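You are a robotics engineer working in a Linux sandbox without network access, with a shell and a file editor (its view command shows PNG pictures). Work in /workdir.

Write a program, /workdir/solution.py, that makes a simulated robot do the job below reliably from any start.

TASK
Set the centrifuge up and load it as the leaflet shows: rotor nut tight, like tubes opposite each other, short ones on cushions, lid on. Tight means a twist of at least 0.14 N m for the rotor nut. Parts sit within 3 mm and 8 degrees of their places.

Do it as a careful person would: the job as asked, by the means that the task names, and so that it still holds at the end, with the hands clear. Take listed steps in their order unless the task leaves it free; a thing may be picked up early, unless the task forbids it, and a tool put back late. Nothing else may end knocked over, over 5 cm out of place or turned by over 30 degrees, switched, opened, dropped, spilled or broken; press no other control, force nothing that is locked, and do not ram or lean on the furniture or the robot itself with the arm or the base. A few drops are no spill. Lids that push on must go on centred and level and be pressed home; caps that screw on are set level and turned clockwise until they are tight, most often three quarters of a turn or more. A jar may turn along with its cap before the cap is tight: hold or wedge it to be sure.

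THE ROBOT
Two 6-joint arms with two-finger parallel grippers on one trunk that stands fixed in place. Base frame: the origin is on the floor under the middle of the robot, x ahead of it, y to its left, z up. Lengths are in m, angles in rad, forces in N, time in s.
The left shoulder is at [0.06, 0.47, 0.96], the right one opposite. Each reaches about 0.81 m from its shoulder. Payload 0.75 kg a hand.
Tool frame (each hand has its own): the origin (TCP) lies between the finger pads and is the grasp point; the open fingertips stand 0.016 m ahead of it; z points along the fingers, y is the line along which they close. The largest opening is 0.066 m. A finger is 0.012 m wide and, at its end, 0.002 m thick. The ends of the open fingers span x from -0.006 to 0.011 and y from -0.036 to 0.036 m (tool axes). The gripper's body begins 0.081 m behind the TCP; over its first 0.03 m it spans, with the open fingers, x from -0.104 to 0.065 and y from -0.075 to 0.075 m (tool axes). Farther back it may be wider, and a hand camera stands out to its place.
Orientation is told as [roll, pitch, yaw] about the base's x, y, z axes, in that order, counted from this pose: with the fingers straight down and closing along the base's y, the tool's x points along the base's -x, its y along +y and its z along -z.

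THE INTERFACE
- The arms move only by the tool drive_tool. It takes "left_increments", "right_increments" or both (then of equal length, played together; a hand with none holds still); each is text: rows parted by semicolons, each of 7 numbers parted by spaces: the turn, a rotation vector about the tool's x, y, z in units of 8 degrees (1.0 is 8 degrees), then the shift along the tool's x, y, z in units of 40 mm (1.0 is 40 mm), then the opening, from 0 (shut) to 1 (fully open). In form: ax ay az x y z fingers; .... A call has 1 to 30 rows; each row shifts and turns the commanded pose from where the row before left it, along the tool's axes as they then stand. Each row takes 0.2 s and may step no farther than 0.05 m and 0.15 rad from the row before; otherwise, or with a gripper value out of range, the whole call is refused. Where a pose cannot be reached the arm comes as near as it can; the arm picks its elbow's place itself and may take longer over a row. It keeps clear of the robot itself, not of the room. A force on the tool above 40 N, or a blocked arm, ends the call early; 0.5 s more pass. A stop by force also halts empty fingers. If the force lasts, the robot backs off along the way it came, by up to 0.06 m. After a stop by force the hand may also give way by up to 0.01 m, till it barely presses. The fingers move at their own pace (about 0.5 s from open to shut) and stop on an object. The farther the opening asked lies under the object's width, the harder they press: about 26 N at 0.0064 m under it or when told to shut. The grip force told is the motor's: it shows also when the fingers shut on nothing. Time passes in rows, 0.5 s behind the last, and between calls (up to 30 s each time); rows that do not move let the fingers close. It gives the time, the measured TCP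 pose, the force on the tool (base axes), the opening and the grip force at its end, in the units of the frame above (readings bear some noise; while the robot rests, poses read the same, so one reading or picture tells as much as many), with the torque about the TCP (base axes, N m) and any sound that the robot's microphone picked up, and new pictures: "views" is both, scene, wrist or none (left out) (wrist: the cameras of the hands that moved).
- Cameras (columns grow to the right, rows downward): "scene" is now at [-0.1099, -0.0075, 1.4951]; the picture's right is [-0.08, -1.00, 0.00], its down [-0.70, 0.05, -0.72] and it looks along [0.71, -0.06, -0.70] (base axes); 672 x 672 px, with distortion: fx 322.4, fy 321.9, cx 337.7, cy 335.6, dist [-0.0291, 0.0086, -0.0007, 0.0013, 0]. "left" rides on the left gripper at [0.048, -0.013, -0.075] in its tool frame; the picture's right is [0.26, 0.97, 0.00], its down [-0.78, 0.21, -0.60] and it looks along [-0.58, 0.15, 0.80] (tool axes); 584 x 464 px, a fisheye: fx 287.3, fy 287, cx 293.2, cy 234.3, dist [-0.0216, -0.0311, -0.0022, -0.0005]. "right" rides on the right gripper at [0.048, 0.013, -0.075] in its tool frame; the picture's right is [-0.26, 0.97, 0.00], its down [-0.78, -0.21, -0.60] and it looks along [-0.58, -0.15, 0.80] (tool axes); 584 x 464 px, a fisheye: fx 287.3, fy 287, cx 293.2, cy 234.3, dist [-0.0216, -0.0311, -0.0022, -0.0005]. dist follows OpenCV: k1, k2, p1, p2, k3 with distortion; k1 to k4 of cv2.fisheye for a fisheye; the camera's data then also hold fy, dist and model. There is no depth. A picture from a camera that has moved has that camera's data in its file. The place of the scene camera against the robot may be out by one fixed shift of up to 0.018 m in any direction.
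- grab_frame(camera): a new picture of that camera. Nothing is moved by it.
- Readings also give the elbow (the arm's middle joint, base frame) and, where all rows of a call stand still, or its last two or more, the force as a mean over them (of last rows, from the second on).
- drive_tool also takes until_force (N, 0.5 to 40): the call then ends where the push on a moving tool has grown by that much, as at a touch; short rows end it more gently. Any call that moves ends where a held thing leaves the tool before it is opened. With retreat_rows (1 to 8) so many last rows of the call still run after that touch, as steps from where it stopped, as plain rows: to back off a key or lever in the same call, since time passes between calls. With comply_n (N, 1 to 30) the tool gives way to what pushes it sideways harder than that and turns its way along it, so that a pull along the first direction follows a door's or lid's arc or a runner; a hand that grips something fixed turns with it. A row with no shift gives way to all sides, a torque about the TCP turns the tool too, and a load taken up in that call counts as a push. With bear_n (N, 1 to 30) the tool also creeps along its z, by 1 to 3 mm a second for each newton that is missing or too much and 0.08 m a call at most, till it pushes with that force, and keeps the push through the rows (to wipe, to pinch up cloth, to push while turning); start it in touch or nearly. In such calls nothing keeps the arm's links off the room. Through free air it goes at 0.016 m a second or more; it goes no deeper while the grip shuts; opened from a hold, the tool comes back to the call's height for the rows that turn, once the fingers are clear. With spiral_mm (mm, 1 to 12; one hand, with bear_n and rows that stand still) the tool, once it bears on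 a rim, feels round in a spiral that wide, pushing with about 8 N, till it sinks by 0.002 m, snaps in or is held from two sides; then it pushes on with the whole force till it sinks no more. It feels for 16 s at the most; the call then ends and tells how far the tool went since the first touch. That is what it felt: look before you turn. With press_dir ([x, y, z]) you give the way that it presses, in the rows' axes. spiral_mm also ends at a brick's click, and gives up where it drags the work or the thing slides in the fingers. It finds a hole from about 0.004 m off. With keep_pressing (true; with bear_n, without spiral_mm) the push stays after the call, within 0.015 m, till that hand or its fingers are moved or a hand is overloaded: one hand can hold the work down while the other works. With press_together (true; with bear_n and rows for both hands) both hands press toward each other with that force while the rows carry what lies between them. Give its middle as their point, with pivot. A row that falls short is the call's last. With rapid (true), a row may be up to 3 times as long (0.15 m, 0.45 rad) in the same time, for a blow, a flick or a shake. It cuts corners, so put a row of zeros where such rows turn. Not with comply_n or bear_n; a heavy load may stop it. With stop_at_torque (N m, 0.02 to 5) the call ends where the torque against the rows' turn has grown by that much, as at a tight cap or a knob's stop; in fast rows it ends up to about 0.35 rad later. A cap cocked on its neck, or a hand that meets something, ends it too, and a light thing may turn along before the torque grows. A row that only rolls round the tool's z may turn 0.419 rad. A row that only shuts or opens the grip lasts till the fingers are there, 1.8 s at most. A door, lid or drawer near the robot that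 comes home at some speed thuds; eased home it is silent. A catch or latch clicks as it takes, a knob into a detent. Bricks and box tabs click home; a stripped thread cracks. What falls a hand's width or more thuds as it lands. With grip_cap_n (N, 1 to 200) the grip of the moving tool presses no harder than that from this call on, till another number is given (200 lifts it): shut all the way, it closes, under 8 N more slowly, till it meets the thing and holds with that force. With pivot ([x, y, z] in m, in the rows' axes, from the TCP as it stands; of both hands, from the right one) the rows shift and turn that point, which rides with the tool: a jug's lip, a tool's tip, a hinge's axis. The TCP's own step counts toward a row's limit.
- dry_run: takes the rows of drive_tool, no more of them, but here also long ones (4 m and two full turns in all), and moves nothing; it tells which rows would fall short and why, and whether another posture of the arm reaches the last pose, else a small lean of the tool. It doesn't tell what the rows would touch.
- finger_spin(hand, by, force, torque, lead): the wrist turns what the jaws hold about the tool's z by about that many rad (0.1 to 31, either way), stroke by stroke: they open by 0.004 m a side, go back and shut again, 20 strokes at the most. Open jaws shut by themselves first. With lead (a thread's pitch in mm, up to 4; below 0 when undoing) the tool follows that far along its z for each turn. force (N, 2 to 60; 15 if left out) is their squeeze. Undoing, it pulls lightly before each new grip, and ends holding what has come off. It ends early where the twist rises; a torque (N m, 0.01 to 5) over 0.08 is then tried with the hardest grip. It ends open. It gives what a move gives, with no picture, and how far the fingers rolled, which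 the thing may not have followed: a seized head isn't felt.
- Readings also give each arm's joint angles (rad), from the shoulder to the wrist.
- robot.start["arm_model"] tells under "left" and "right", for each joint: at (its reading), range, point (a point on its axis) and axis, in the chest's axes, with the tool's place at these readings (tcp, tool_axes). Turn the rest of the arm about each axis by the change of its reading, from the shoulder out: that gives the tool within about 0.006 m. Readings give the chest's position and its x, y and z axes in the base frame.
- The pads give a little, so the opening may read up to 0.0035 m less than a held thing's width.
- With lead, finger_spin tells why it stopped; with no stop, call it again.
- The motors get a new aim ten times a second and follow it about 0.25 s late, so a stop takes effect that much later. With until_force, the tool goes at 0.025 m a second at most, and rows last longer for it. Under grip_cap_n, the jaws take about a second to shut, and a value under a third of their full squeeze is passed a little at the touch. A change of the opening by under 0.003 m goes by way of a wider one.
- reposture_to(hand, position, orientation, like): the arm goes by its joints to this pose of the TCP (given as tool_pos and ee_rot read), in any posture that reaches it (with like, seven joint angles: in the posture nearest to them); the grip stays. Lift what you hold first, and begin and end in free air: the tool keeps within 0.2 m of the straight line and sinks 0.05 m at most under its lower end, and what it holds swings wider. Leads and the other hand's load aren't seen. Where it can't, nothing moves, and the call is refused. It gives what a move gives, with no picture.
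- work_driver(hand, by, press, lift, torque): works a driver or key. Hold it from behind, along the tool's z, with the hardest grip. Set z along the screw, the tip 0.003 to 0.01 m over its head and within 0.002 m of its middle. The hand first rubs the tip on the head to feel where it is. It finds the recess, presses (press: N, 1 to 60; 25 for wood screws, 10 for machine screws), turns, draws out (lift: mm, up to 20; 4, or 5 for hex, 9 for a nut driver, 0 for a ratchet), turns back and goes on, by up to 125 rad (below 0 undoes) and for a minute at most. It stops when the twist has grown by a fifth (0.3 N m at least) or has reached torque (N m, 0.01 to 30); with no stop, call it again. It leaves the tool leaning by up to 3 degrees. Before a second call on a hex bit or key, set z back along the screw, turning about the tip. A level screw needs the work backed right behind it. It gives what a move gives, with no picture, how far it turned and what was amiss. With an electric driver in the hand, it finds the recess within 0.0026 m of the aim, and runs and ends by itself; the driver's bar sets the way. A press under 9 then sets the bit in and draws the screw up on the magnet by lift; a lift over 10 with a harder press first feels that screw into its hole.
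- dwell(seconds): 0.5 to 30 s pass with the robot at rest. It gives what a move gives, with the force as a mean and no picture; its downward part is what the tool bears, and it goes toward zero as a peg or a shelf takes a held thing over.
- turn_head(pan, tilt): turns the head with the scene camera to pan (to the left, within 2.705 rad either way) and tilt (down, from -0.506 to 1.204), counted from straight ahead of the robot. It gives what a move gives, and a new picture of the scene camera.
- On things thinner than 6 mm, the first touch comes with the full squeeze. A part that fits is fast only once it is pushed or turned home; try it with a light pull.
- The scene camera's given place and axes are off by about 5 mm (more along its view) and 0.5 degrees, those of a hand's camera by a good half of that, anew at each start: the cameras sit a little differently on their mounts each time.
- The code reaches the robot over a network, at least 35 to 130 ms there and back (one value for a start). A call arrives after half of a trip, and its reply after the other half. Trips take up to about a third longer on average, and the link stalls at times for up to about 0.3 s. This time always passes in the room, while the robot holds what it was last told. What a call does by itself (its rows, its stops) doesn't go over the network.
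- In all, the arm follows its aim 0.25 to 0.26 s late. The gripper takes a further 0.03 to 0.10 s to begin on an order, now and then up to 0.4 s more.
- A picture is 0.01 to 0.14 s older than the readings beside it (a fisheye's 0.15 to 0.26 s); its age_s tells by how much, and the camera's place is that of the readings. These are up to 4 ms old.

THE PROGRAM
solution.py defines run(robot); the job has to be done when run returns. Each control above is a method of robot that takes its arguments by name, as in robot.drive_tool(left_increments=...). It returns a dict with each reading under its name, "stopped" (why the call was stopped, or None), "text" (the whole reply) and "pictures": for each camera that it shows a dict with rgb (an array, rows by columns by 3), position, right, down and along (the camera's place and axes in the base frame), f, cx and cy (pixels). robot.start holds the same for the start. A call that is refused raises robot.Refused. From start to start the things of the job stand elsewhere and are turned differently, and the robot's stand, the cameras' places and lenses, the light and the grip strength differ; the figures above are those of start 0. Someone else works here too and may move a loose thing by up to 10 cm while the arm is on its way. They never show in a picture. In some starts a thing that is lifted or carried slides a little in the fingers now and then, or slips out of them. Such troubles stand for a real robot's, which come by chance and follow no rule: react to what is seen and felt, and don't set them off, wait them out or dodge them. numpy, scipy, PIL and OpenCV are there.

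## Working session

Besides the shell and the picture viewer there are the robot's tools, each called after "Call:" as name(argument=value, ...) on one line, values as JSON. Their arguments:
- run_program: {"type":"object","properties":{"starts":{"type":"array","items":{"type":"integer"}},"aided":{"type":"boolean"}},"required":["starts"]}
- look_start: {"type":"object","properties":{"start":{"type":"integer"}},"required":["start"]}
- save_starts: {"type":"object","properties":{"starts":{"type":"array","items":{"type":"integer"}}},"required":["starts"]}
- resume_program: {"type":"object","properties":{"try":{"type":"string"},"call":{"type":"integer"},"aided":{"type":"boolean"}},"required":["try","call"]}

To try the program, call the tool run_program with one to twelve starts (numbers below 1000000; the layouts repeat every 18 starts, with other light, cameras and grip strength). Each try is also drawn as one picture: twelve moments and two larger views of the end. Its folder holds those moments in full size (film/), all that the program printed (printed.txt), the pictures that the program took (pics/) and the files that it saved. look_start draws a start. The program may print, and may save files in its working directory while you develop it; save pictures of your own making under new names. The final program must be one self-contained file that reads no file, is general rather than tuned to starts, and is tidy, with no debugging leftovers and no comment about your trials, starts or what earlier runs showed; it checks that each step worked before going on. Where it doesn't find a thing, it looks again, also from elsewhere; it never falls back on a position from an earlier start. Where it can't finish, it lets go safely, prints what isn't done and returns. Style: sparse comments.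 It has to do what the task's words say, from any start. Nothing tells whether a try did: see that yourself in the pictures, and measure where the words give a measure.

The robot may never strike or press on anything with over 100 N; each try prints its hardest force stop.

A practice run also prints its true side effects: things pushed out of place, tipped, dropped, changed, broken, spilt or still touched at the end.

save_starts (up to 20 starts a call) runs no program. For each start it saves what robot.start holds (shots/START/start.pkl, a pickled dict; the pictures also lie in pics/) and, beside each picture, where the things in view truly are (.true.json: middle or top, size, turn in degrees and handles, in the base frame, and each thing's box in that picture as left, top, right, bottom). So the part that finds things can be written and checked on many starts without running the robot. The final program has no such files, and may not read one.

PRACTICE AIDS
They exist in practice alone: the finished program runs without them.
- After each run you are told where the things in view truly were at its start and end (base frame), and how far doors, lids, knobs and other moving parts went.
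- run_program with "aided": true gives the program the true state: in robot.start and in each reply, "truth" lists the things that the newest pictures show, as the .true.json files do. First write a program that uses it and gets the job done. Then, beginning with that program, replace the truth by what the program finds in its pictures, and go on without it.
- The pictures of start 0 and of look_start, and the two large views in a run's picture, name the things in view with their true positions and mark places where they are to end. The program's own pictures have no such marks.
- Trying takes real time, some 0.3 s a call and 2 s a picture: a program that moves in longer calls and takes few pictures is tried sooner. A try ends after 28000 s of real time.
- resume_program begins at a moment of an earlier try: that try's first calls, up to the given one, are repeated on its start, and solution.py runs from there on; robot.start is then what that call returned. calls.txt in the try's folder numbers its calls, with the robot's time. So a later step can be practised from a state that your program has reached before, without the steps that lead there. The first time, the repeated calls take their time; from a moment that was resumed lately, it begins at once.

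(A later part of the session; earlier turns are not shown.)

Call:
run_program(starts=[72,73,75,76,78,80,86,87,82,84])

```text
start 72: the program ran to its end; ended at 1330 s after 920 calls; force stops 0; side effects: none; picture: runs/037_start72/film.png
truly, at the start (base frame, m): centrifuge middle [0.469, -0.041, 0.794], turned 85.0 degrees; damper ring middle [0.692, 0.284, 0.745], turned 60.0 degrees; rotor middle [0.422, 0.291, 0.767], turned 90.0 degrees; tube sleeve middle [0.723, 0.424, 0.773], turned -112.0 degrees; yellow-capped tube middle [0.613, -0.255, 0.785], turned -90.0 degrees; tube sleeve middle [0.709, 0.127, 0.773], turned 128.0 degrees; purple-capped tube middle [0.613, -0.375, 0.785], turned -90.0 degrees; tube sleeve middle [0.606, 0.42, 0.773], turned 8.0 degrees; tube cushion middle [0.301, 0.335, 0.75], turned 108.0 degrees; short green-capped tube middle [0.72, -0.369, 0.771], turned 11.0 degrees; tube sleeve middle [0.656, 0.154, 0.773], turned -25.0 degrees; yellow-capped tube middle [0.613, -0.335, 0.785], turned -90.0 degrees; tube sleeve middle [0.517, 0.152, 0.777], turned 126.0 degrees; purple-capped tube middle [0.613, -0.295, 0.785], turned -90.0 degrees; tube sleeve middle [0.759, 0.324, 0.773], turned 33.0 degrees; tube cushion middle [0.405, 0.416, 0.75], turned 53.0 degrees
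truly, at the end (base frame, m): centrifuge middle [0.354, -0.042, 0.79], turned 87.0 degrees; rotor middle [0.329, -0.041, 0.81], turned -36.0 degrees; tube sleeve middle [0.271, -0.067, 0.799], turned -135.0 degrees; yellow-capped tube middle [0.282, -0.007, 0.809], turned 4.0 degrees; tube sleeve middle [0.277, -0.004, 0.8], turned 85.0 degrees; purple-capped tube middle [0.381, -0.018, 0.813], turned 65.0 degrees; tube sleeve middle [0.381, -0.078, 0.803], turned -14.0 degrees; short green-capped tube middle [0.725, -0.357, 0.747], turned 74.0 degrees; tube sleeve middle [0.387, -0.015, 0.803], turned -95.0 degrees; yellow-capped tube middle [0.375, -0.074, 0.812], turned 4.0 degrees; tube sleeve middle [0.323, -0.104, 0.801], turned 64.0 degrees; purple-capped tube middle [0.276, -0.064, 0.809], turned -101.0 degrees; tube sleeve middle [0.335, 0.023, 0.802], turned -8.0 degrees; short green-capped tube middle [0.334, 0.011, 0.82], turned 140.0 degrees; centrifuge lid middle [0.465, -0.315, 0.774], turned -90.0 degrees; rotor nut middle [0.328, -0.041, 0.837], turned -78.0 degrees
uge
the left hand cannot shift the centrifuge
the left hand cannot shift the centrifuge
the left hand cannot shift the centrifuge
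the left hand cannot shift the centrifuge
the left hand cannot shift the centrifuge
the left hand cannot shift the centrifuge
the left hand cannot shift the centrifuge
the left hand cannot shift the centrifuge
the left hand cannot shift the centrifuge
the left hand cannot shift the centrifuge
the left hand cannot shift the centrifuge
the left hand cannot shift the centrifuge
the left hand cannot shift the centrifuge
the left hand cannot shift the centrifuge
the left hand cannot shift the centrifuge
the left hand cannot shift the centrifuge
the left hand cannot shift the centrifuge
the left hand cannot shift the centrifuge
the left hand cannot shift the centrifuge
the left hand cannot shift the centrifuge
the left hand cannot shift the centrifuge
the left hand cannot shift the centrifuge
the left hand cannot shift the centrifuge
the left hand cannot shift the centrifuge
the left hand cannot shift the centrifuge
the left hand cannot shift the centrifuge
the left hand cannot shift the centrifuge
the left hand cannot shift the centrifuge
the left hand cannot shift the centrifuge
the left hand cannot shift the centrifuge
the left hand cannot shift the centrifuge
the left hand cannot shift the centrifuge
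the left hand cannot shift the centrifuge
the left hand cannot shift the centrifuge
the left hand cannot shift the centrifuge
the left hand cannot shift the centrifuge
the left hand cannot shift the centrifuge
the left hand cannot shift the centrifuge
the left hand cannot shift the centrifuge
the left hand cannot shift the centrifuge
the left hand cannot shift the centrifuge
the left hand cannot shift the centrifuge
the left hand cannot shift the centrifuge
the left hand cannot shift the centrifuge
the left hand cannot shift the centrifuge
the left hand cannot shift the centrifuge
the left hand cannot shift the centrifuge
the left hand cannot shift the centrifuge
the left hand cannot shift the centrifuge
the left hand cannot shift the centrifuge
the left hand cannot shift the centrifuge
the left hand cannot shift the centrifuge
the left hand cannot shift the centrifuge
the left hand cannot shift the centrifuge
the left hand cannot shift the centrifuge
the left hand cannot shift the centrifuge
the left hand cannot shift the centrifuge
Stopped: the left hand cannot shift the centrifuge
Not done: tubes, lid, centrifuge back in its place

start 73: the program ran to its end; ended at 1743 s after 1098 calls; force stops 1, the hardest at 40 N; side effects: none; picture: runs/037_start73/film.png
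truly, at the start (base frame, m): centrifuge middle [0.425, -0.136, 0.794], turned -87.0 degrees; damper ring middle [0.645, 0.057, 0.745], turned 80.0 degrees; rotor middle [0.44, 0.185, 0.767], turned -90.0 degrees; tube sleeve middle [0.666, 0.324, 0.773], turned -13.0 degrees; yellow-capped tube middle [0.563, -0.355, 0.785], turned -90.0 degrees; tube sleeve middle [0.536, 0.338, 0.773], turned 75.0 degrees; purple-capped tube middle [0.563, -0.475, 0.785], turned -90.0 degrees; tube sleeve middle [0.675, 0.136, 0.773], turned 10.0 degrees; tube cushion middle [0.266, 0.247, 0.75], turned 43.0 degrees; short green-capped tube middle [0.624, -0.498, 0.771], turned -33.0 degrees; tube sleeve middle [0.666, 0.19, 0.773], turned 98.0 degrees; yellow-capped tube middle [0.563, -0.435, 0.785], turned -90.0 degrees; tube sleeve middle [0.435, 0.08, 0.777], turned 95.0 degrees; purple-capped tube middle [0.563, -0.395, 0.785], turned -90.0 degrees; tube sleeve middle [0.617, -0.035, 0.773], turned -37.0 degrees; tube cushion middle [0.291, 0.057, 0.754], turned 24.0 degrees
truly, at the end (base frame, m): centrifuge middle [0.394, -0.139, 0.794], turned -85.0 degrees; rotor middle [0.419, -0.137, 0.815], turned -146.0 degrees; tube sleeve middle [0.361, -0.108, 0.806], turned -106.0 degrees; yellow-capped tube middle [0.367, -0.111, 0.816], turned -87.0 degrees; tube sleeve middle [0.414, -0.073, 0.806], turned 107.0 degrees; purple-capped tube middle [0.371, -0.168, 0.815], turned -60.0 degrees; tube sleeve middle [0.365, -0.172, 0.806], turned 20.0 degrees; short green-capped tube middle [0.415, -0.084, 0.824], turned -91.0 degrees; tube sleeve middle [0.472, -0.101, 0.806], turned 57.0 degrees; yellow-capped tube middle [0.47, -0.162, 0.816], turned 23.0 degrees; tube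 sleeve middle [0.476, -0.165, 0.806], turned -31.0 degrees; purple-capped tube middle [0.531, -0.374, 0.772], turned 79.0 degrees; tube sleeve middle [0.423, -0.2, 0.806], turned 34.0 degrees; short green-capped tube middle [0.422, -0.188, 0.824], turned 171.0 degrees; centrifuge lid middle [0.415, -0.415, 0.774], turned -90.0 degrees; rotor nut middle [0.419, -0.137, 0.841], turned 150.0 degrees
(test: letting go of the rotor)
the rotor slipped out of the fingers
the rotor nut is not where it was
(test: letting go of the green tube)
the green tube slipped out of the fingers
(test: letting go of the purple tube)
the purple tube slipped out of the fingers
the purple tube is not where it was
the purple tube is not where it was
the purple tube is not where it was
the purple tube is not where it was
the purple tube is not where it was
the purple tube is not where it was
the purple tube is not where it was
the purple tube is not where it was
the purple tube is not where it was
the purple tube is not where it was
the purple tube is not where it was
the purple tube is not where it was
the purple tube is not where it was
the purple tube is not where it was
the purple tube is not where it was
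the purple tube is not where it was
the purple tube is not where it was
the purple tube is not where it was
Stopped: the purple tube is not where it was
Not done: tubes, lid, centrifuge back in its place

start 75: the program ran to its end; ended at 1334 s after 827 calls; force stops 0; side effects: none; picture: runs/037_start75/film.png
truly, at the start (base frame, m): centrifuge middle [0.435, -0.13, 0.794], turned -90.0 degrees; damper ring middle [0.653, 0.078, 0.745], turned -50.0 degrees; rotor middle [0.44, 0.185, 0.767], turned -90.0 degrees; tube sleeve middle [0.608, 0.264, 0.773], turned -68.0 degrees; yellow-capped tube middle [0.557, -0.357, 0.785], turned -90.0 degrees; tube sleeve middle [0.372, 0.337, 0.773], turned 32.0 degrees; purple-capped tube middle [0.557, -0.477, 0.785], turned -90.0 degrees; tube sleeve middle [0.629, -0.139, 0.773], turned -74.0 degrees; tube cushion middle [0.342, 0.069, 0.754], turned 12.0 degrees; short green-capped tube middle [0.71, -0.414, 0.771], turned 99.0 degrees; tube sleeve middle [0.641, 0.001, 0.773], turned -75.0 degrees; yellow-capped tube middle [0.557, -0.437, 0.785], turned -90.0 degrees; tube sleeve middle [0.432, 0.018, 0.773], turned -46.0 degrees; purple-capped tube middle [0.557, -0.397, 0.785], turned -90.0 degrees; tube sleeve middle [0.663, 0.143, 0.773], turned -123.0 degrees; tube cushion middle [0.482, 0.323, 0.75], turned 71.0 degrees
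truly, at the end (base frame, m): centrifuge middle [0.435, -0.13, 0.794], turned -90.0 degrees; rotor middle [0.46, -0.13, 0.815], turned 147.0 degrees; tube sleeve middle [0.464, -0.066, 0.806], turned -162.0 degrees; yellow-capped tube middle [0.557, -0.357, 0.785], turned -90.0 degrees; tube sleeve middle [0.406, -0.095, 0.806], turned -114.0 degrees; purple-capped tube middle [0.557, -0.477, 0.785], turned -90.0 degrees; tube sleeve middle [0.456, -0.194, 0.806], turned -40.0 degrees; tube cushion middle [0.342, 0.069, 0.754], turned 12.0 degrees; short green-capped tube middle [0.71, -0.414, 0.771], turned 99.0 degrees; tube sleeve middle [0.403, -0.158, 0.806], turned -96.0 degrees; yellow-capped tube middle [0.557, -0.437, 0.785], turned -90.0 degrees; tube sleeve middle [0.517, -0.101, 0.806], turned 42.0 degrees; purple-capped tube middle [0.557, -0.397, 0.785], turned -90.0 degrees; tube sleeve middle [0.648, 0.09, 0.75], turned 41.0 degrees; tube cushion middle [0.482, 0.323, 0.75], turned 71.0 degrees; short green-capped tube middle [0.609, -0.265, 0.771], turned -172.0 degrees
(test: letting go of the sleeve)
the sleeve slipped out of the fingers
the fingers missed the sleeve
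no hand can get at the sleeve
no hand can get at the sleeve
no hand can get at the sleeve
no hand can get at the sleeve
no hand can get at the sleeve
no hand can get at the sleeve
no hand can get at the sleeve
no hand can get at the sleeve
no hand can get at the sleeve
no hand can get at the sleeve
no hand can get at the sleeve
no hand can get at the sleeve
no hand can get at the sleeve
no hand can get at the sleeve
no hand can get at the sleeve
no hand can get at the sleeve
no hand can get at the sleeve
Stopped: no hand can get at the sleeve
Not done: sleeves, cushions, tubes, lid, centrifuge back in its place

start 76: the program ran to its end; ended at 362 s after 215 calls; force stops 0; side effects: cf nut on the floor; picture: runs/037_start76/film.png
truly, at the start (base frame, m): centrifuge middle [0.415, 0.069, 0.794], turned -87.0 degrees; damper ring middle [0.4, 0.561, 0.745], turned -174.0 degrees; rotor middle [0.449, 0.376, 0.767], turned 175.0 degrees; tube sleeve middle [0.653, 0.302, 0.773], turned 148.0 degrees; yellow-capped tube middle [0.563, -0.148, 0.785], turned -89.0 degrees; tube sleeve middle [0.763, 0.432, 0.773], turned -41.0 degrees; purple-capped tube middle [0.565, -0.268, 0.785], turned -89.0 degrees; tube sleeve middle [0.639, 0.18, 0.773], turned -163.0 degrees; tube cushion middle [0.293, 0.425, 0.754], turned 20.0 degrees; short green-capped tube middle [0.627, -0.286, 0.771], turned 33.0 degrees; tube sleeve middle [0.651, -0.016, 0.773], turned 33.0 degrees; yellow-capped tube middle [0.564, -0.228, 0.785], turned -89.0 degrees; tube sleeve middle [0.269, 0.373, 0.773], turned -163.0 degrees; purple-capped tube middle [0.563, -0.188, 0.785], turned -89.0 degrees; tube sleeve middle [0.661, 0.356, 0.773], turned 130.0 degrees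; tube cushion middle [0.469, 0.22, 0.75], turned -77.0 degrees
truly, at the end (base frame, m): centrifuge middle [0.415, 0.069, 0.794], turned -87.0 degrees; rotor middle [0.44, 0.07, 0.815], turned 154.0 degrees; tube sleeve middle [0.653, 0.302, 0.773], turned 148.0 degrees; yellow-capped tube middle [0.563, -0.148, 0.785], turned -89.0 degrees; tube sleeve middle [0.763, 0.432, 0.773], turned -41.0 degrees; purple-capped tube middle [0.565, -0.268, 0.785], turned -89.0 degrees; tube sleeve middle [0.639, 0.18, 0.773], turned -163.0 degrees; tube cushion middle [0.293, 0.425, 0.754], turned 20.0 degrees; short green-capped tube middle [0.627, -0.286, 0.771], turned 33.0 degrees; tube sleeve middle [0.651, -0.016, 0.773], turned 33.0 degrees; yellow-capped tube middle [0.564, -0.228, 0.785], turned -89.0 degrees; tube sleeve middle [0.269, 0.373, 0.773], turned -163.0 degrees; purple-capped tube middle [0.563, -0.188, 0.785], turned -89.0 degrees; tube sleeve middle [0.661, 0.356, 0.773], turned 130.0 degrees; tube cushion middle [0.469, 0.22, 0.75], turned -77.0 degrees; short green-capped tube middle [0.703, -0.358, 0.771], turned -173.0 degrees
(test: letting go of the rotor nut)
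the rotor nut slipped out of the fingers
Stopped: the rotor nut was not found
Not done: rotor nut, sleeves, cushions, tubes, lid, centrifuge back in its place

start 78: the program ran to its end; ended at 1327 s after 951 calls; force stops 1, the hardest at 41 N; side effects: none; picture: runs/037_start78/film.png
truly, at the start (base frame, m): centrifuge middle [0.407, 0.069, 0.794], turned -89.0 degrees; damper ring middle [0.617, 0.248, 0.745], turned 155.0 degrees; rotor middle [0.443, 0.407, 0.767], turned -173.0 degrees; tube sleeve middle [0.6, 0.521, 0.773], turned -1.0 degrees; yellow-capped tube middle [0.569, -0.154, 0.785], turned -94.0 degrees; tube sleeve middle [0.628, 0.178, 0.773], turned -138.0 degrees; purple-capped tube middle [0.561, -0.274, 0.785], turned -94.0 degrees; tube sleeve middle [0.327, 0.465, 0.777], turned 172.0 degrees; tube cushion middle [0.315, 0.264, 0.754], turned 110.0 degrees; short green-capped tube middle [0.504, -0.401, 0.771], turned -90.0 degrees; tube sleeve middle [0.27, 0.366, 0.773], turned 76.0 degrees; yellow-capped tube middle [0.564, -0.234, 0.785], turned -94.0 degrees; tube sleeve middle [0.267, 0.309, 0.773], turned 91.0 degrees; purple-capped tube middle [0.567, -0.194, 0.785], turned -94.0 degrees; tube sleeve middle [0.643, 0.359, 0.773], turned -51.0 degrees; tube cushion middle [0.437, 0.55, 0.75], turned 106.0 degrees
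truly, at the end (base frame, m): centrifuge middle [0.407, 0.07, 0.794], turned -89.0 degrees; rotor middle [0.432, 0.07, 0.815], turned 148.0 degrees; tube sleeve middle [0.489, 0.101, 0.806], turned -136.0 degrees; yellow-capped tube middle [0.431, 0.013, 0.815], turned -173.0 degrees; tube sleeve middle [0.378, 0.104, 0.806], turned -153.0 degrees; purple-capped tube middle [0.481, 0.04, 0.816], turned 37.0 degrees; tube sleeve middle [0.43, 0.006, 0.806], turned 111.0 degrees; short green-capped tube middle [0.387, 0.045, 0.824], turned -100.0 degrees; tube sleeve middle [0.376, 0.04, 0.806], turned -27.0 degrees; yellow-capped tube middle [0.434, 0.127, 0.815], turned -44.0 degrees; tube sleeve middle [0.487, 0.036, 0.806], turned -107.0 degrees; purple-capped tube middle [0.384, 0.1, 0.815], turned -131.0 degrees; tube sleeve middle [0.434, 0.134, 0.806], turned -118.0 degrees; short green-capped tube middle [0.478, 0.095, 0.824], turned -76.0 degrees; centrifuge lid middle [0.433, 0.07, 0.864], turned 27.0 degrees; rotor nut middle [0.432, 0.07, 0.841], turned 119.0 degrees
(test: letting go of the yellow tube)
the yellow tube slipped out of the fingers
(test: letting go of the green tube)
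the green tube slipped out of the fingers
the green tube is not where it was
the green tube is not where it was
the green tube is not where it was
(test: letting go of the purple tube)
the purple tube slipped out of the fingers
the green tube is not where it was
the green tube is not where it was
the green tube is not where it was
the green tube is not where it was
the green tube is not where it was
the green tube is not where it was
the yellow tube is not where it was
The centrifuge is set up and loaded.

start 80: the program ran to its end; ended at 1219 s after 912 calls; force stops 0; side effects: none; picture: runs/037_start80/film.png
truly, at the start (base frame, m): centrifuge middle [0.423, -0.015, 0.794], turned -87.0 degrees; damper ring middle [0.565, 0.503, 0.745], turned -7.0 degrees; rotor middle [0.44, 0.285, 0.767], turned -90.0 degrees; tube sleeve middle [0.651, 0.138, 0.773], turned -103.0 degrees; yellow-capped tube middle [0.555, -0.228, 0.785], turned -87.0 degrees; tube sleeve middle [0.439, 0.149, 0.777], turned -8.0 degrees; purple-capped tube middle [0.561, -0.348, 0.785], turned -87.0 degrees; tube sleeve middle [0.537, 0.169, 0.777], turned 119.0 degrees; tube cushion middle [0.261, 0.22, 0.75], turned 29.0 degrees; short green-capped tube middle [0.541, -0.549, 0.771], turned -114.0 degrees; tube sleeve middle [0.616, 0.192, 0.773], turned 167.0 degrees; yellow-capped tube middle [0.559, -0.308, 0.785], turned -87.0 degrees; tube sleeve middle [0.607, 0.33, 0.773], turned -84.0 degrees; purple-capped tube middle [0.557, -0.268, 0.785], turned -87.0 degrees; tube sleeve middle [0.517, 0.433, 0.773], turned 31.0 degrees; short green-capped tube middle [0.62, -0.163, 0.771], turned 143.0 degrees
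truly, at the end (base frame, m): centrifuge middle [0.423, -0.015, 0.794], turned -87.0 degrees; rotor middle [0.448, -0.014, 0.815], turned 151.0 degrees; tube sleeve middle [0.392, -0.047, 0.806], turned -82.0 degrees; yellow-capped tube middle [0.398, 0.015, 0.816], turned -139.0 degrees; tube sleeve middle [0.447, 0.05, 0.806], turned 66.0 degrees; purple-capped tube middle [0.497, 0.015, 0.815], turned -48.0 degrees; tube sleeve middle [0.503, -0.046, 0.806], turned 117.0 degrees; short green-capped tube middle [0.447, 0.038, 0.824], turned -33.0 degrees; tube sleeve middle [0.503, 0.018, 0.806], turned 122.0 degrees; yellow-capped tube middle [0.498, -0.042, 0.815], turned -5.0 degrees; tube sleeve middle [0.448, -0.078, 0.806], turned -164.0 degrees; purple-capped tube middle [0.398, -0.043, 0.815], turned 4.0 degrees; tube sleeve middle [0.392, 0.018, 0.806], turned -108.0 degrees; short green-capped tube middle [0.448, -0.066, 0.824], turned 164.0 degrees; centrifuge lid middle [0.449, -0.013, 0.864], turned -70.0 degrees; rotor nut middle [0.448, -0.014, 0.841], turned -19.0 degrees
(test: letting go of the purple tube)
the purple tube slipped out of the fingers
The centrifuge is set up and loaded.

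start 86: the program ran to its end; ended at 1453 s after 1007 calls; force stops 1, the hardest at 43 N; side effects: none; picture: runs/037_start86/film.png
truly, at the start (base frame, m): centrifuge middle [0.422, -0.034, 0.794], turned -85.0 degrees; damper ring middle [0.487, 0.429, 0.745], turned 27.0 degrees; rotor middle [0.425, 0.279, 0.767], turned -88.0 degrees; tube sleeve middle [0.645, 0.221, 0.773], turned 41.0 degrees; yellow-capped tube middle [0.563, -0.255, 0.785], turned -90.0 degrees; tube sleeve middle [0.302, 0.253, 0.777], turned 20.0 degrees; purple-capped tube middle [0.563, -0.375, 0.785], turned -90.0 degrees; tube sleeve middle [0.319, 0.383, 0.773], turned -16.0 degrees; tube cushion middle [0.6, 0.314, 0.746], turned 94.0 degrees; short green-capped tube middle [0.671, -0.165, 0.771], turned 49.0 degrees; tube sleeve middle [0.617, 0.38, 0.773], turned -167.0 degrees; yellow-capped tube middle [0.563, -0.335, 0.785], turned -90.0 degrees; tube sleeve middle [0.312, 0.154, 0.777], turned -104.0 degrees; purple-capped tube middle [0.563, -0.295, 0.785], turned -90.0 degrees; tube sleeve middle [0.654, 0.16, 0.773], turned 112.0 degrees; tube cushion middle [0.274, 0.349, 0.754], turned 69.0 degrees
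truly, at the end (base frame, m): centrifuge middle [0.416, -0.033, 0.794], turned -83.0 degrees; rotor middle [0.441, -0.029, 0.815], turned 159.0 degrees; tube sleeve middle [0.491, 0.011, 0.806], turned -49.0 degrees; yellow-capped tube middle [0.485, 0.007, 0.815], turned -36.0 degrees; tube sleeve middle [0.431, 0.034, 0.806], turned -104.0 degrees; purple-capped tube middle [0.432, 0.027, 0.815], turned -143.0 degrees; tube sleeve middle [0.451, -0.092, 0.806], turned -26.0 degrees; short green-capped tube middle [0.49, -0.048, 0.824], turned -9.0 degrees; tube sleeve middle [0.501, -0.052, 0.806], turned 179.0 degrees; yellow-capped tube middle [0.397, -0.065, 0.815], turned 141.0 degrees; tube sleeve middle [0.381, -0.007, 0.806], turned -141.0 degrees; purple-capped tube middle [0.45, -0.086, 0.815], turned 17.0 degrees; tube sleeve middle [0.392, -0.07, 0.806], turned 131.0 degrees; short green-capped tube middle [0.393, -0.011, 0.824], turned 19.0 degrees; centrifuge lid middle [0.442, -0.029, 0.864], turned -127.0 degrees; rotor nut middle [0.441, -0.029, 0.841], turned -87.0 degrees
the damper ring is not where it was
(test: letting go of the purple tube)
the purple tube slipped out of the fingers
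(test: letting go of the yellow tube)
the yellow tube slipped out of the fingers
(test: letting go of the green tube)
the green tube slipped out of the fingers
the green tube is not where it was
the green tube is not where it was
the green tube is not where it was
the fingers missed the green tube
the fingers missed the green tube
The centrifuge is set up and loaded.

start 87: the program ran to its end; ended at 1446 s after 898 calls; force stops 0; side effects: none; picture: runs/037_start87/film.png
truly, at the start (base frame, m): centrifuge middle [0.435, -0.025, 0.794], turned -90.0 degrees; rotor middle [0.372, 0.443, 0.763], turned 87.0 degrees; tube sleeve middle [0.531, 0.208, 0.777], turned -44.0 degrees; yellow-capped tube middle [0.562, -0.25, 0.785], turned -94.0 degrees; tube sleeve middle [0.626, 0.262, 0.773], turned -144.0 degrees; purple-capped tube middle [0.553, -0.37, 0.785], turned -94.0 degrees; tube sleeve middle [0.704, 0.32, 0.773], turned -127.0 degrees; tube cushion middle [0.652, 0.351, 0.75], turned 92.0 degrees; short green-capped tube middle [0.642, -0.108, 0.771], turned -151.0 degrees; tube sleeve middle [0.627, 0.086, 0.773], turned 40.0 degrees; yellow-capped tube middle [0.556, -0.33, 0.785], turned -94.0 degrees; tube sleeve middle [0.485, 0.238, 0.777], turned -98.0 degrees; purple-capped tube middle [0.559, -0.29, 0.785], turned -94.0 degrees; tube sleeve middle [0.363, 0.145, 0.777], turned 69.0 degrees; tube cushion middle [0.311, 0.164, 0.754], turned 154.0 degrees; short green-capped tube middle [0.637, -0.348, 0.771], turned 9.0 degrees
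truly, at the end (base frame, m): centrifuge middle [0.41, -0.028, 0.794], turned -87.0 degrees; rotor middle [0.435, -0.027, 0.815], turned 90.0 degrees; tube sleeve middle [0.491, 0.005, 0.806], turned 159.0 degrees; yellow-capped tube middle [0.562, -0.25, 0.785], turned -94.0 degrees; tube sleeve middle [0.567, 0.245, 0.763], turned 148.0 degrees; purple-capped tube middle [0.553, -0.37, 0.785], turned -94.0 degrees; tube sleeve middle [0.38, -0.059, 0.806], turned -126.0 degrees; tube cushion middle [0.652, 0.351, 0.75], turned 92.0 degrees; short green-capped tube middle [0.642, -0.108, 0.771], turned -151.0 degrees; tube sleeve middle [0.435, 0.037, 0.806], turned 33.0 degrees; yellow-capped tube middle [0.556, -0.33, 0.785], turned -94.0 degrees; tube sleeve middle [0.491, -0.059, 0.806], turned -103.0 degrees; purple-capped tube middle [0.559, -0.29, 0.785], turned -94.0 degrees; tube sleeve middle [0.436, -0.091, 0.806], turned 23.0 degrees; tube cushion middle [0.311, 0.164, 0.754], turned 154.0 degrees; short green-capped tube middle [0.637, -0.348, 0.771], turned 9.0 degrees
the damper ring is not where it was
(test: letting go of the sleeve)
the sleeve slipped out of the fingers
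no hand can get at the sleeve
no hand can get at the sleeve
no hand can get at the sleeve
no hand can get at the sleeve
no hand can get at the sleeve
no hand can get at the sleeve
no hand can get at the sleeve
no hand can get at the sleeve
no hand can get at the sleeve
no hand can get at the sleeve
no hand can get at the sleeve
no hand can get at the sleeve
no grip was found on the sleeve
no hand can get at the sleeve
no hand can get at the sleeve
no hand can get at the sleeve
no hand can get at the sleeve
no grip was found on the sleeve
no hand can get at the sleeve
Stopped: no hand can get at the sleeve
Not done: sleeves, cushions, tubes, lid, centrifuge back in its place

start 82: the program ran to its end; ended at 1347 s after 941 calls; force stops 0; side effects: none; picture: runs/037_start82/film.png
truly, at the start (base frame, m): centrifuge middle [0.418, -0.049, 0.794], turned -89.0 degrees; damper ring middle [0.425, 0.156, 0.749], turned 82.0 degrees; rotor middle [0.44, 0.285, 0.767], turned -90.0 degrees; tube sleeve middle [0.651, 0.319, 0.773], turned 32.0 degrees; yellow-capped tube middle [0.563, -0.255, 0.785], turned -90.0 degrees; tube sleeve middle [0.402, 0.428, 0.773], turned -148.0 degrees; purple-capped tube middle [0.563, -0.375, 0.785], turned -90.0 degrees; tube sleeve middle [0.646, 0.126, 0.773], turned 85.0 degrees; tube cushion middle [0.561, 0.216, 0.754], turned -113.0 degrees; short green-capped tube middle [0.607, -0.4, 0.771], turned -92.0 degrees; tube sleeve middle [0.359, 0.171, 0.777], turned 83.0 degrees; yellow-capped tube middle [0.563, -0.335, 0.785], turned -90.0 degrees; tube sleeve middle [0.648, 0.26, 0.773], turned 41.0 degrees; purple-capped tube middle [0.563, -0.295, 0.785], turned -90.0 degrees; tube sleeve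 middle [0.663, -0.098, 0.773], turned 170.0 degrees; short green-capped tube middle [0.603, -0.311, 0.771], turned 37.0 degrees
truly, at the end (base frame, m): centrifuge middle [0.418, -0.05, 0.794], turned -89.0 degrees; rotor middle [0.443, -0.05, 0.815], turned 153.0 degrees; tube sleeve middle [0.447, -0.113, 0.806], turned -31.0 degrees; yellow-capped tube middle [0.494, -0.075, 0.815], turned -12.0 degrees; tube sleeve middle [0.439, 0.014, 0.806], turned -93.0 degrees; purple-capped tube middle [0.395, -0.081, 0.815], turned 102.0 degrees; tube sleeve middle [0.39, -0.084, 0.806], turned 93.0 degrees; short green-capped tube middle [0.44, 0.003, 0.824], turned -156.0 degrees; tube sleeve middle [0.5, -0.078, 0.806], turned 103.0 degrees; yellow-capped tube middle [0.392, -0.024, 0.815], turned -14.0 degrees; tube sleeve middle [0.496, -0.015, 0.806], turned -21.0 degrees; purple-capped tube middle [0.491, -0.018, 0.815], turned 64.0 degrees; tube sleeve middle [0.386, -0.021, 0.806], turned 130.0 degrees; short green-capped tube middle [0.767, -0.363, 0.747], turned -70.0 degrees; centrifuge lid middle [0.415, -0.315, 0.774], turned -90.0 degrees; rotor nut middle [0.443, -0.049, 0.841], turned 18.0 degrees
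(test: letting go of the yellow tube)
the yellow tube slipped out of the fingers
(test: letting go of the green tube)
the green tube slipped out of the fingers
(test: letting go of the purple tube)
the purple tube slipped out of the fingers
no hand can get at the green tube
the green tube is not where it was
no hand can get at the green tube
the green tube is not where it was
the green tube is not where it was
no hand can get at the green tube
no hand can get at the green tube
no hand can get at the green tube
no hand can get at the green tube
the green tube is not where it was
no hand can get at the green tube
the green tube is not where it was
the green tube is not where it was
the green tube is not where it was
no hand can get at the green tube
no hand can get at the green tube
no hand can get at the green tube
Stopped: no hand can get at the green tube
Not done: tubes, lid, centrifuge back in its place

start 84: the program ran to its end; ended at 1003 s after 698 calls; force stops 0; side effects: none; picture: runs/037_start84/film.png
truly, at the start (base frame, m): centrifuge middle [0.42, -0.052, 0.794], turned -89.0 degrees; damper ring middle [0.465, 0.428, 0.745], turned 14.0 degrees; rotor middle [0.413, 0.264, 0.767], turned -90.0 degrees; tube sleeve middle [0.671, 0.371, 0.773], turned 115.0 degrees; yellow-capped tube middle [0.555, -0.256, 0.785], turned -88.0 degrees; tube sleeve middle [0.636, 0.081, 0.773], turned 87.0 degrees; purple-capped tube middle [0.56, -0.376, 0.785], turned -88.0 degrees; tube sleeve middle [0.627, 0.004, 0.773], turned 100.0 degrees; tube cushion middle [0.52, 0.158, 0.754], turned -122.0 degrees; short green-capped tube middle [0.607, -0.274, 0.771], turned -156.0 degrees; tube sleeve middle [0.651, 0.303, 0.773],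 turned 87.0 degrees; yellow-capped tube middle [0.558, -0.336, 0.785], turned -88.0 degrees; tube sleeve middle [0.689, 0.232, 0.773], turned -17.0 degrees; purple-capped tube middle [0.556, -0.296, 0.785], turned -88.0 degrees; tube sleeve middle [0.594, 0.353, 0.773], turned 154.0 degrees; tube cushion middle [0.518, 0.226, 0.754], turned -86.0 degrees
truly, at the end (base frame, m): centrifuge middle [0.402, -0.053, 0.794], turned -90.0 degrees; rotor middle [0.427, -0.053, 0.815], turned 151.0 degrees; tube sleeve middle [0.428, -0.116, 0.806], turned 32.0 degrees; yellow-capped tube middle [0.612, -0.281, 0.747], turned 138.0 degrees; tube sleeve middle [0.372, -0.085, 0.806], turned 108.0 degrees; purple-capped tube middle [0.56, -0.376, 0.785], turned -88.0 degrees; tube sleeve middle [0.426, 0.012, 0.806], turned 111.0 degrees; short green-capped tube middle [0.643, -0.311, 0.747], turned -144.0 degrees; tube sleeve middle [0.371, -0.021, 0.806], turned 26.0 degrees; yellow-capped tube middle [0.477, -0.081, 0.815], turned 9.0 degrees; tube sleeve middle [0.482, -0.02, 0.806], turned -100.0 degrees; purple-capped tube middle [0.556, -0.297, 0.785], turned -89.0 degrees; tube sleeve middle [0.483, -0.084, 0.806], turned 132.0 degrees; centrifuge lid middle [0.409, -0.323, 0.774], turned -88.0 degrees; rotor nut middle [0.427, -0.053, 0.841], turned -155.0 degrees; sample tray middle [0.429, -0.322, 0.754], turned -88.0 degrees
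the cushion is not where it was
(test: letting go of the yellow tube)
the yellow tube slipped out of the fingers
(test: letting go of the green tube)
the green tube slipped out of the fingers
Stopped: the green tube was not found
Not done: tubes, lid, centrifuge back in its place
```

```bash
cd /workdir && grep -nE "machine|LETTING|TROUBLE|slide|relocate| room |options|found|TEXT" runs/037_start72/log.txt | awk -F: '{$1="";print}' | awk 'NR<=3 || $1>=700' | cut -c1-230 | head -70; grep -E "  push|   in " runs/037_start72/log.txt | cut -c1-90 | awk 'NR%3==1' | head -50
```

```text
  58  185 found rotor 21 [  0.2   0.1  28.8 433.  284.9 744.8] [4.75 0.71]
  58  185 found sleeve 21 [  0.2  -0.1  -0.  526.1 142.9 743. ] [7.3  0.76]
  58  185 found sleeve 21 [  0.4   0.2   0.1 736.8 413.8 738.3] [6.34 0.71]
 721 1939 options green tube [ 0.48 -0.51  0.74] [(np.float64(0.2), 'r', 'green tube', [0.459, 0.02, 0.798])]
 750 2003 options green tube [ 0.72 -0.38  0.74] [(np.float64(0.3), 'r', 'green tube', [0.438, -0.117, 0.797])]
 759 2020 LETTING GO green tube [  -0.     4.1    0.1  701.  -365.8  791.7]
 762 2024 TROUBLE the green tube slipped out of the fingers
 764 2030 found green tube 1 [   0.    -0.     0.   732.9 -368.4  740. ] [0.84 0.65]
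 764 2031 options yellow tube [ 0.53 -0.2   0.74] [(np.float64(0.4), 'r', 'yellow tube', [0.387, 0.001, 0.781])]
 767 2039 TROUBLE the yellow tube is not where it was
 773 2055 found yellow tube 3 [-109.2   31.3  109.2  599.3 -229.1  747.9] [0.55 0.63]
 773 2055 options green tube [ 0.73 -0.37  0.74] [(np.float64(0.4), 'r', 'green tube', [0.438, -0.117, 0.797])]
 775 2062 TROUBLE the green tube is not where it was
 777 2068 found green tube 1 [  -0.     0.     0.   738.8 -367.9  740. ] [0.97 0.71]
 777 2069 options purple tube [ 0.61 -0.3   0.74] [(np.float64(0.5), 'r', 'purple tube', [0.376, -0.078, 0.78])]
 807 2142 options green tube [ 0.74 -0.37  0.74] [(np.float64(1.3), 'r', 'green tube', [0.439, -0.117, 0.797])]
 809 2148 TROUBLE the green tube is not where it was
 811 2155 found green tube 1 [  -0.     0.     0.   739.7 -366.8  740. ] [0.94 0.71]
 811 2155 options green tube [ 0.74 -0.37  0.74] [(np.float64(1.7), 'r', 'green tube', [0.439, -0.117, 0.797])]
 813 2163 TROUBLE the green tube is not where it was
 817 2176 found green tube 2 [   2.3   90.    -2.3  694.2 -368.   750. ] [1.27 0.65]
 817 2178 options yellow tube [ 0.6  -0.23  0.75] [(np.float64(80.3), 'r', 'yellow tube', [0.387, 0.0, 0.781]), (np.float64(95.9), 'r', 'yellow tube', [0.346, -0.132, 0.841]), (np.float64(56.7), 'r', 'lid', [0.452, -0.589, 0.74]),
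 817 2178 room ['yell'] 413 0,0 53.8 -100,0 34.7 -20,28 36.4 -38,28 37.1 -55,28 37.8 -70,28 34.9 -85,28 35.2 -100,28 35.9 -> [-100.    0.    0.]
 817 2179 slide left 8.9 [126.2 -72.9 -11.9 384.7  11.9 834.3] [0.74 0.9  1.03 0.61 1.37 2.66]
 817 2180 slide right 8.7 [-134.1  -55.6    6.   370.7  -89.2  834.3] [0.66 0.61 1.59 0.77 1.   2.63]
 861 2471 relocate 1.0 [ -0.1   2.2   2.3 111.5  12.   -5.1]
 861 2472 options clear [(np.float64(34.1), 'r', 'yellow tube', [0.592, -0.529, 0.74]), (inf, None, 'yellow tube', None)]
 886 2544 slide left 88.5 [ 16.6 125.9 -25.3 522.1  23.5 831.9] [ 0.84  0.77  1.48 -1.72  0.33  2.16]
 886 2544 TROUBLE the left hand cannot shift the centrifuge
 886 2544 slide left 76.7 [ 17.2 130.8 -23.5 522.8  23.  832.5] [ 0.83  0.77  1.42 -1.17  0.33  1.62]
 886 2544 TROUBLE the left hand cannot shift the centrifuge
 886 2544 slide left 49.1 [  0.  139.8 -63.  526.6  27.8 830.5] [ 0.65  0.78  1.46  1.61  0.37 -0.8 ]
 886 2544 TROUBLE the left hand cannot shift the centrifuge
 886 2544 slide left 49.1 [  0.  139.8 -63.  526.6  27.8 830.5] [ 0.65  0.78  1.46  1.61  0.37 -0.8 ]
 886 2544 TROUBLE the left hand cannot shift the centrifuge
 886 2544 TROUBLE the left hand cannot shift the centrifuge
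 886 2545 options yellow tube [ 0.59 -0.53  0.74] [(np.float64(0.1), 'r', 'yellow tube', [0.273, -0.003, 0.781])]
 918 2607 options green tube [ 0.69 -0.37  0.75] [(np.float64(inf), 'l', 'green tube', [0.329, -0.118, 0.797]), (inf, None, 'green tube', None), (inf, None, 'green tube', None), (np.float64(10.1), 'r', 'green tube', [0.412, -0.529
 918 2607 room [] 302 0,0 0.0 -> [0. 0. 0.]
 918 2607 slide left 76.9 [ 17.2 130.8 -23.5 522.8  23.  832.5] [ 0.84  0.76  1.44 -1.34  0.34  1.77]
 918 2607 TROUBLE the left hand cannot shift the centrifuge
 918 2607 slide left 49.4 [  0.  139.8 -63.  526.6  27.8 830.5] [ 0.66  0.77  1.49  1.71  0.36 -0.93]
 918 2607 TROUBLE the left hand cannot shift the centrifuge
 918 2607 slide left 48.3 [  0.  139.8 -63.  526.6  27.8 830.5] [ 0.66  0.77  1.49  1.71  0.36 -0.93]
 918 2607 TROUBLE the left hand cannot shift the centrifuge
 918 2607 slide left 48.3 [  0.  139.8 -63.  526.6  27.8 830.5] [ 0.66  0.77  1.49  1.71  0.36 -0.93]
 918 2607 TROUBLE the left hand cannot shift the centrifuge
 918 2607 TROUBLE the left hand cannot shift the centrifuge
 918 2608 options green tube [ 0.69 -0.37  0.75] [(np.float64(inf), 'l', 'green tube', [0.329, -0.118, 0.797]), (inf, None, 'green tube', None), (inf, None, 'green tube', None), (np.float64(10.1), 'r', 'green tube', [0.412, -0.529
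 918 2608 room [] 302 0,0 0.0 -> [0. 0. 0.]
 918 2609 slide left 76.9 [ 17.2 130.8 -23.5 522.8  23.  832.5] [ 0.84  0.76  1.44 -1.34  0.34  1.77]
 918 2609 TROUBLE the left hand cannot shift the centrifuge
 918 2609 slide left 49.4 [  0.  139.8 -63.  526.6  27.8 830.5] [ 0.66  0.77  1.49  1.71  0.36 -0.93]
 918 2609 TROUBLE the left hand cannot shift the centrifuge
 918 2609 slide left 48.3 [  0.  139.8 -63.  526.6  27.8 830.5] [ 0.66  0.77  1.49  1.71  0.36 -0.93]
 918 2609 TROUBLE the left hand cannot shift the centrifuge
 918 2609 slide left 48.3 [  0.  139.8 -63.  526.6  27.8 830.5] [ 0.66  0.77  1.49  1.71  0.36 -0.93]
 918 2609 TROUBLE the left hand cannot shift the centrifuge
 918 2609 TROUBLE the left hand cannot shift the centrifuge
 918 2610 options green tube [ 0.69 -0.37  0.75] [(np.float64(inf), 'l', 'green tube', [0.329, -0.118, 0.797]), (inf, None, 'green tube', None), (inf, None, 'green tube', None), (np.float64(10.1), 'r', 'green tube', [0.412, -0.529
 918 2610 room [] 302 0,0 0.0 -> [0. 0. 0.]
 918 2610 slide left 76.9 [ 17.2 130.8 -23.5 522.8  23.  832.5] [ 0.84  0.76  1.44 -1.34  0.34  1.77]
 918 2610 TROUBLE the left hand cannot shift the centrifuge
 918 2610 slide left 49.4 [  0.  139.8 -63.  526.6  27.8 830.5] [ 0.66  0.77  1.49  1.71  0.36 -0.93]
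 918 2610 TROUBLE the left hand cannot shift the centrifuge
 918 2610 slide left 48.3 [  0.  139.8 -63.  526.6  27.8 830.5] [ 0.66  0.77  1.49  1.71  0.36 -0.93]
 918 2610 TROUBLE the left hand cannot shift the centrifuge
 918 2611 slide left 48.3 [  0.  139.8 -63.  526.6  27.8 830.5] [ 0.66  0.77  1.49  1.71  0.36 -0.93]
 918 2611 TROUBLE the left hand cannot shift the centrifuge
 918 2611 TROUBLE the left hand cannot shift the centrifuge
822 2201    in [-0.  -0.1 -0.2 -0.8  0.3  0.5] [-2.6  1.8  3.2]
825 2235    push 0 [2. 1. 2.] [4.4 6.3 0.1]
828 2251    push 3 [-5. -0.  3.] [ 9.  -7.2 -0.8]
831 2267    push 5 [-2. -0.  5.] [16.5  6.7 11.5]
834 2288    push 13 [-15.   1.   6.] [15.  -5.7  3.6]
837 2306    push 20 [-18.  -2.   8.] [22.2  4.   6.8]
840 2328    push 31 [-33.   1.   8.] [14.3 -3.   2.1]
843 2350    push 43 [-41.  -1.   9.] [17.8 -1.8  4.4]
846 2374    push 57 [-59.  -1.   8.] [12.7 -1.1  3.3]
849 2402    push 76 [-74.   2.   8.] [13.6  0.6 -0.6]
852 2425    push 103 [-105.   -4.    5.] [ 5.4 -5.4 -0.1]
```

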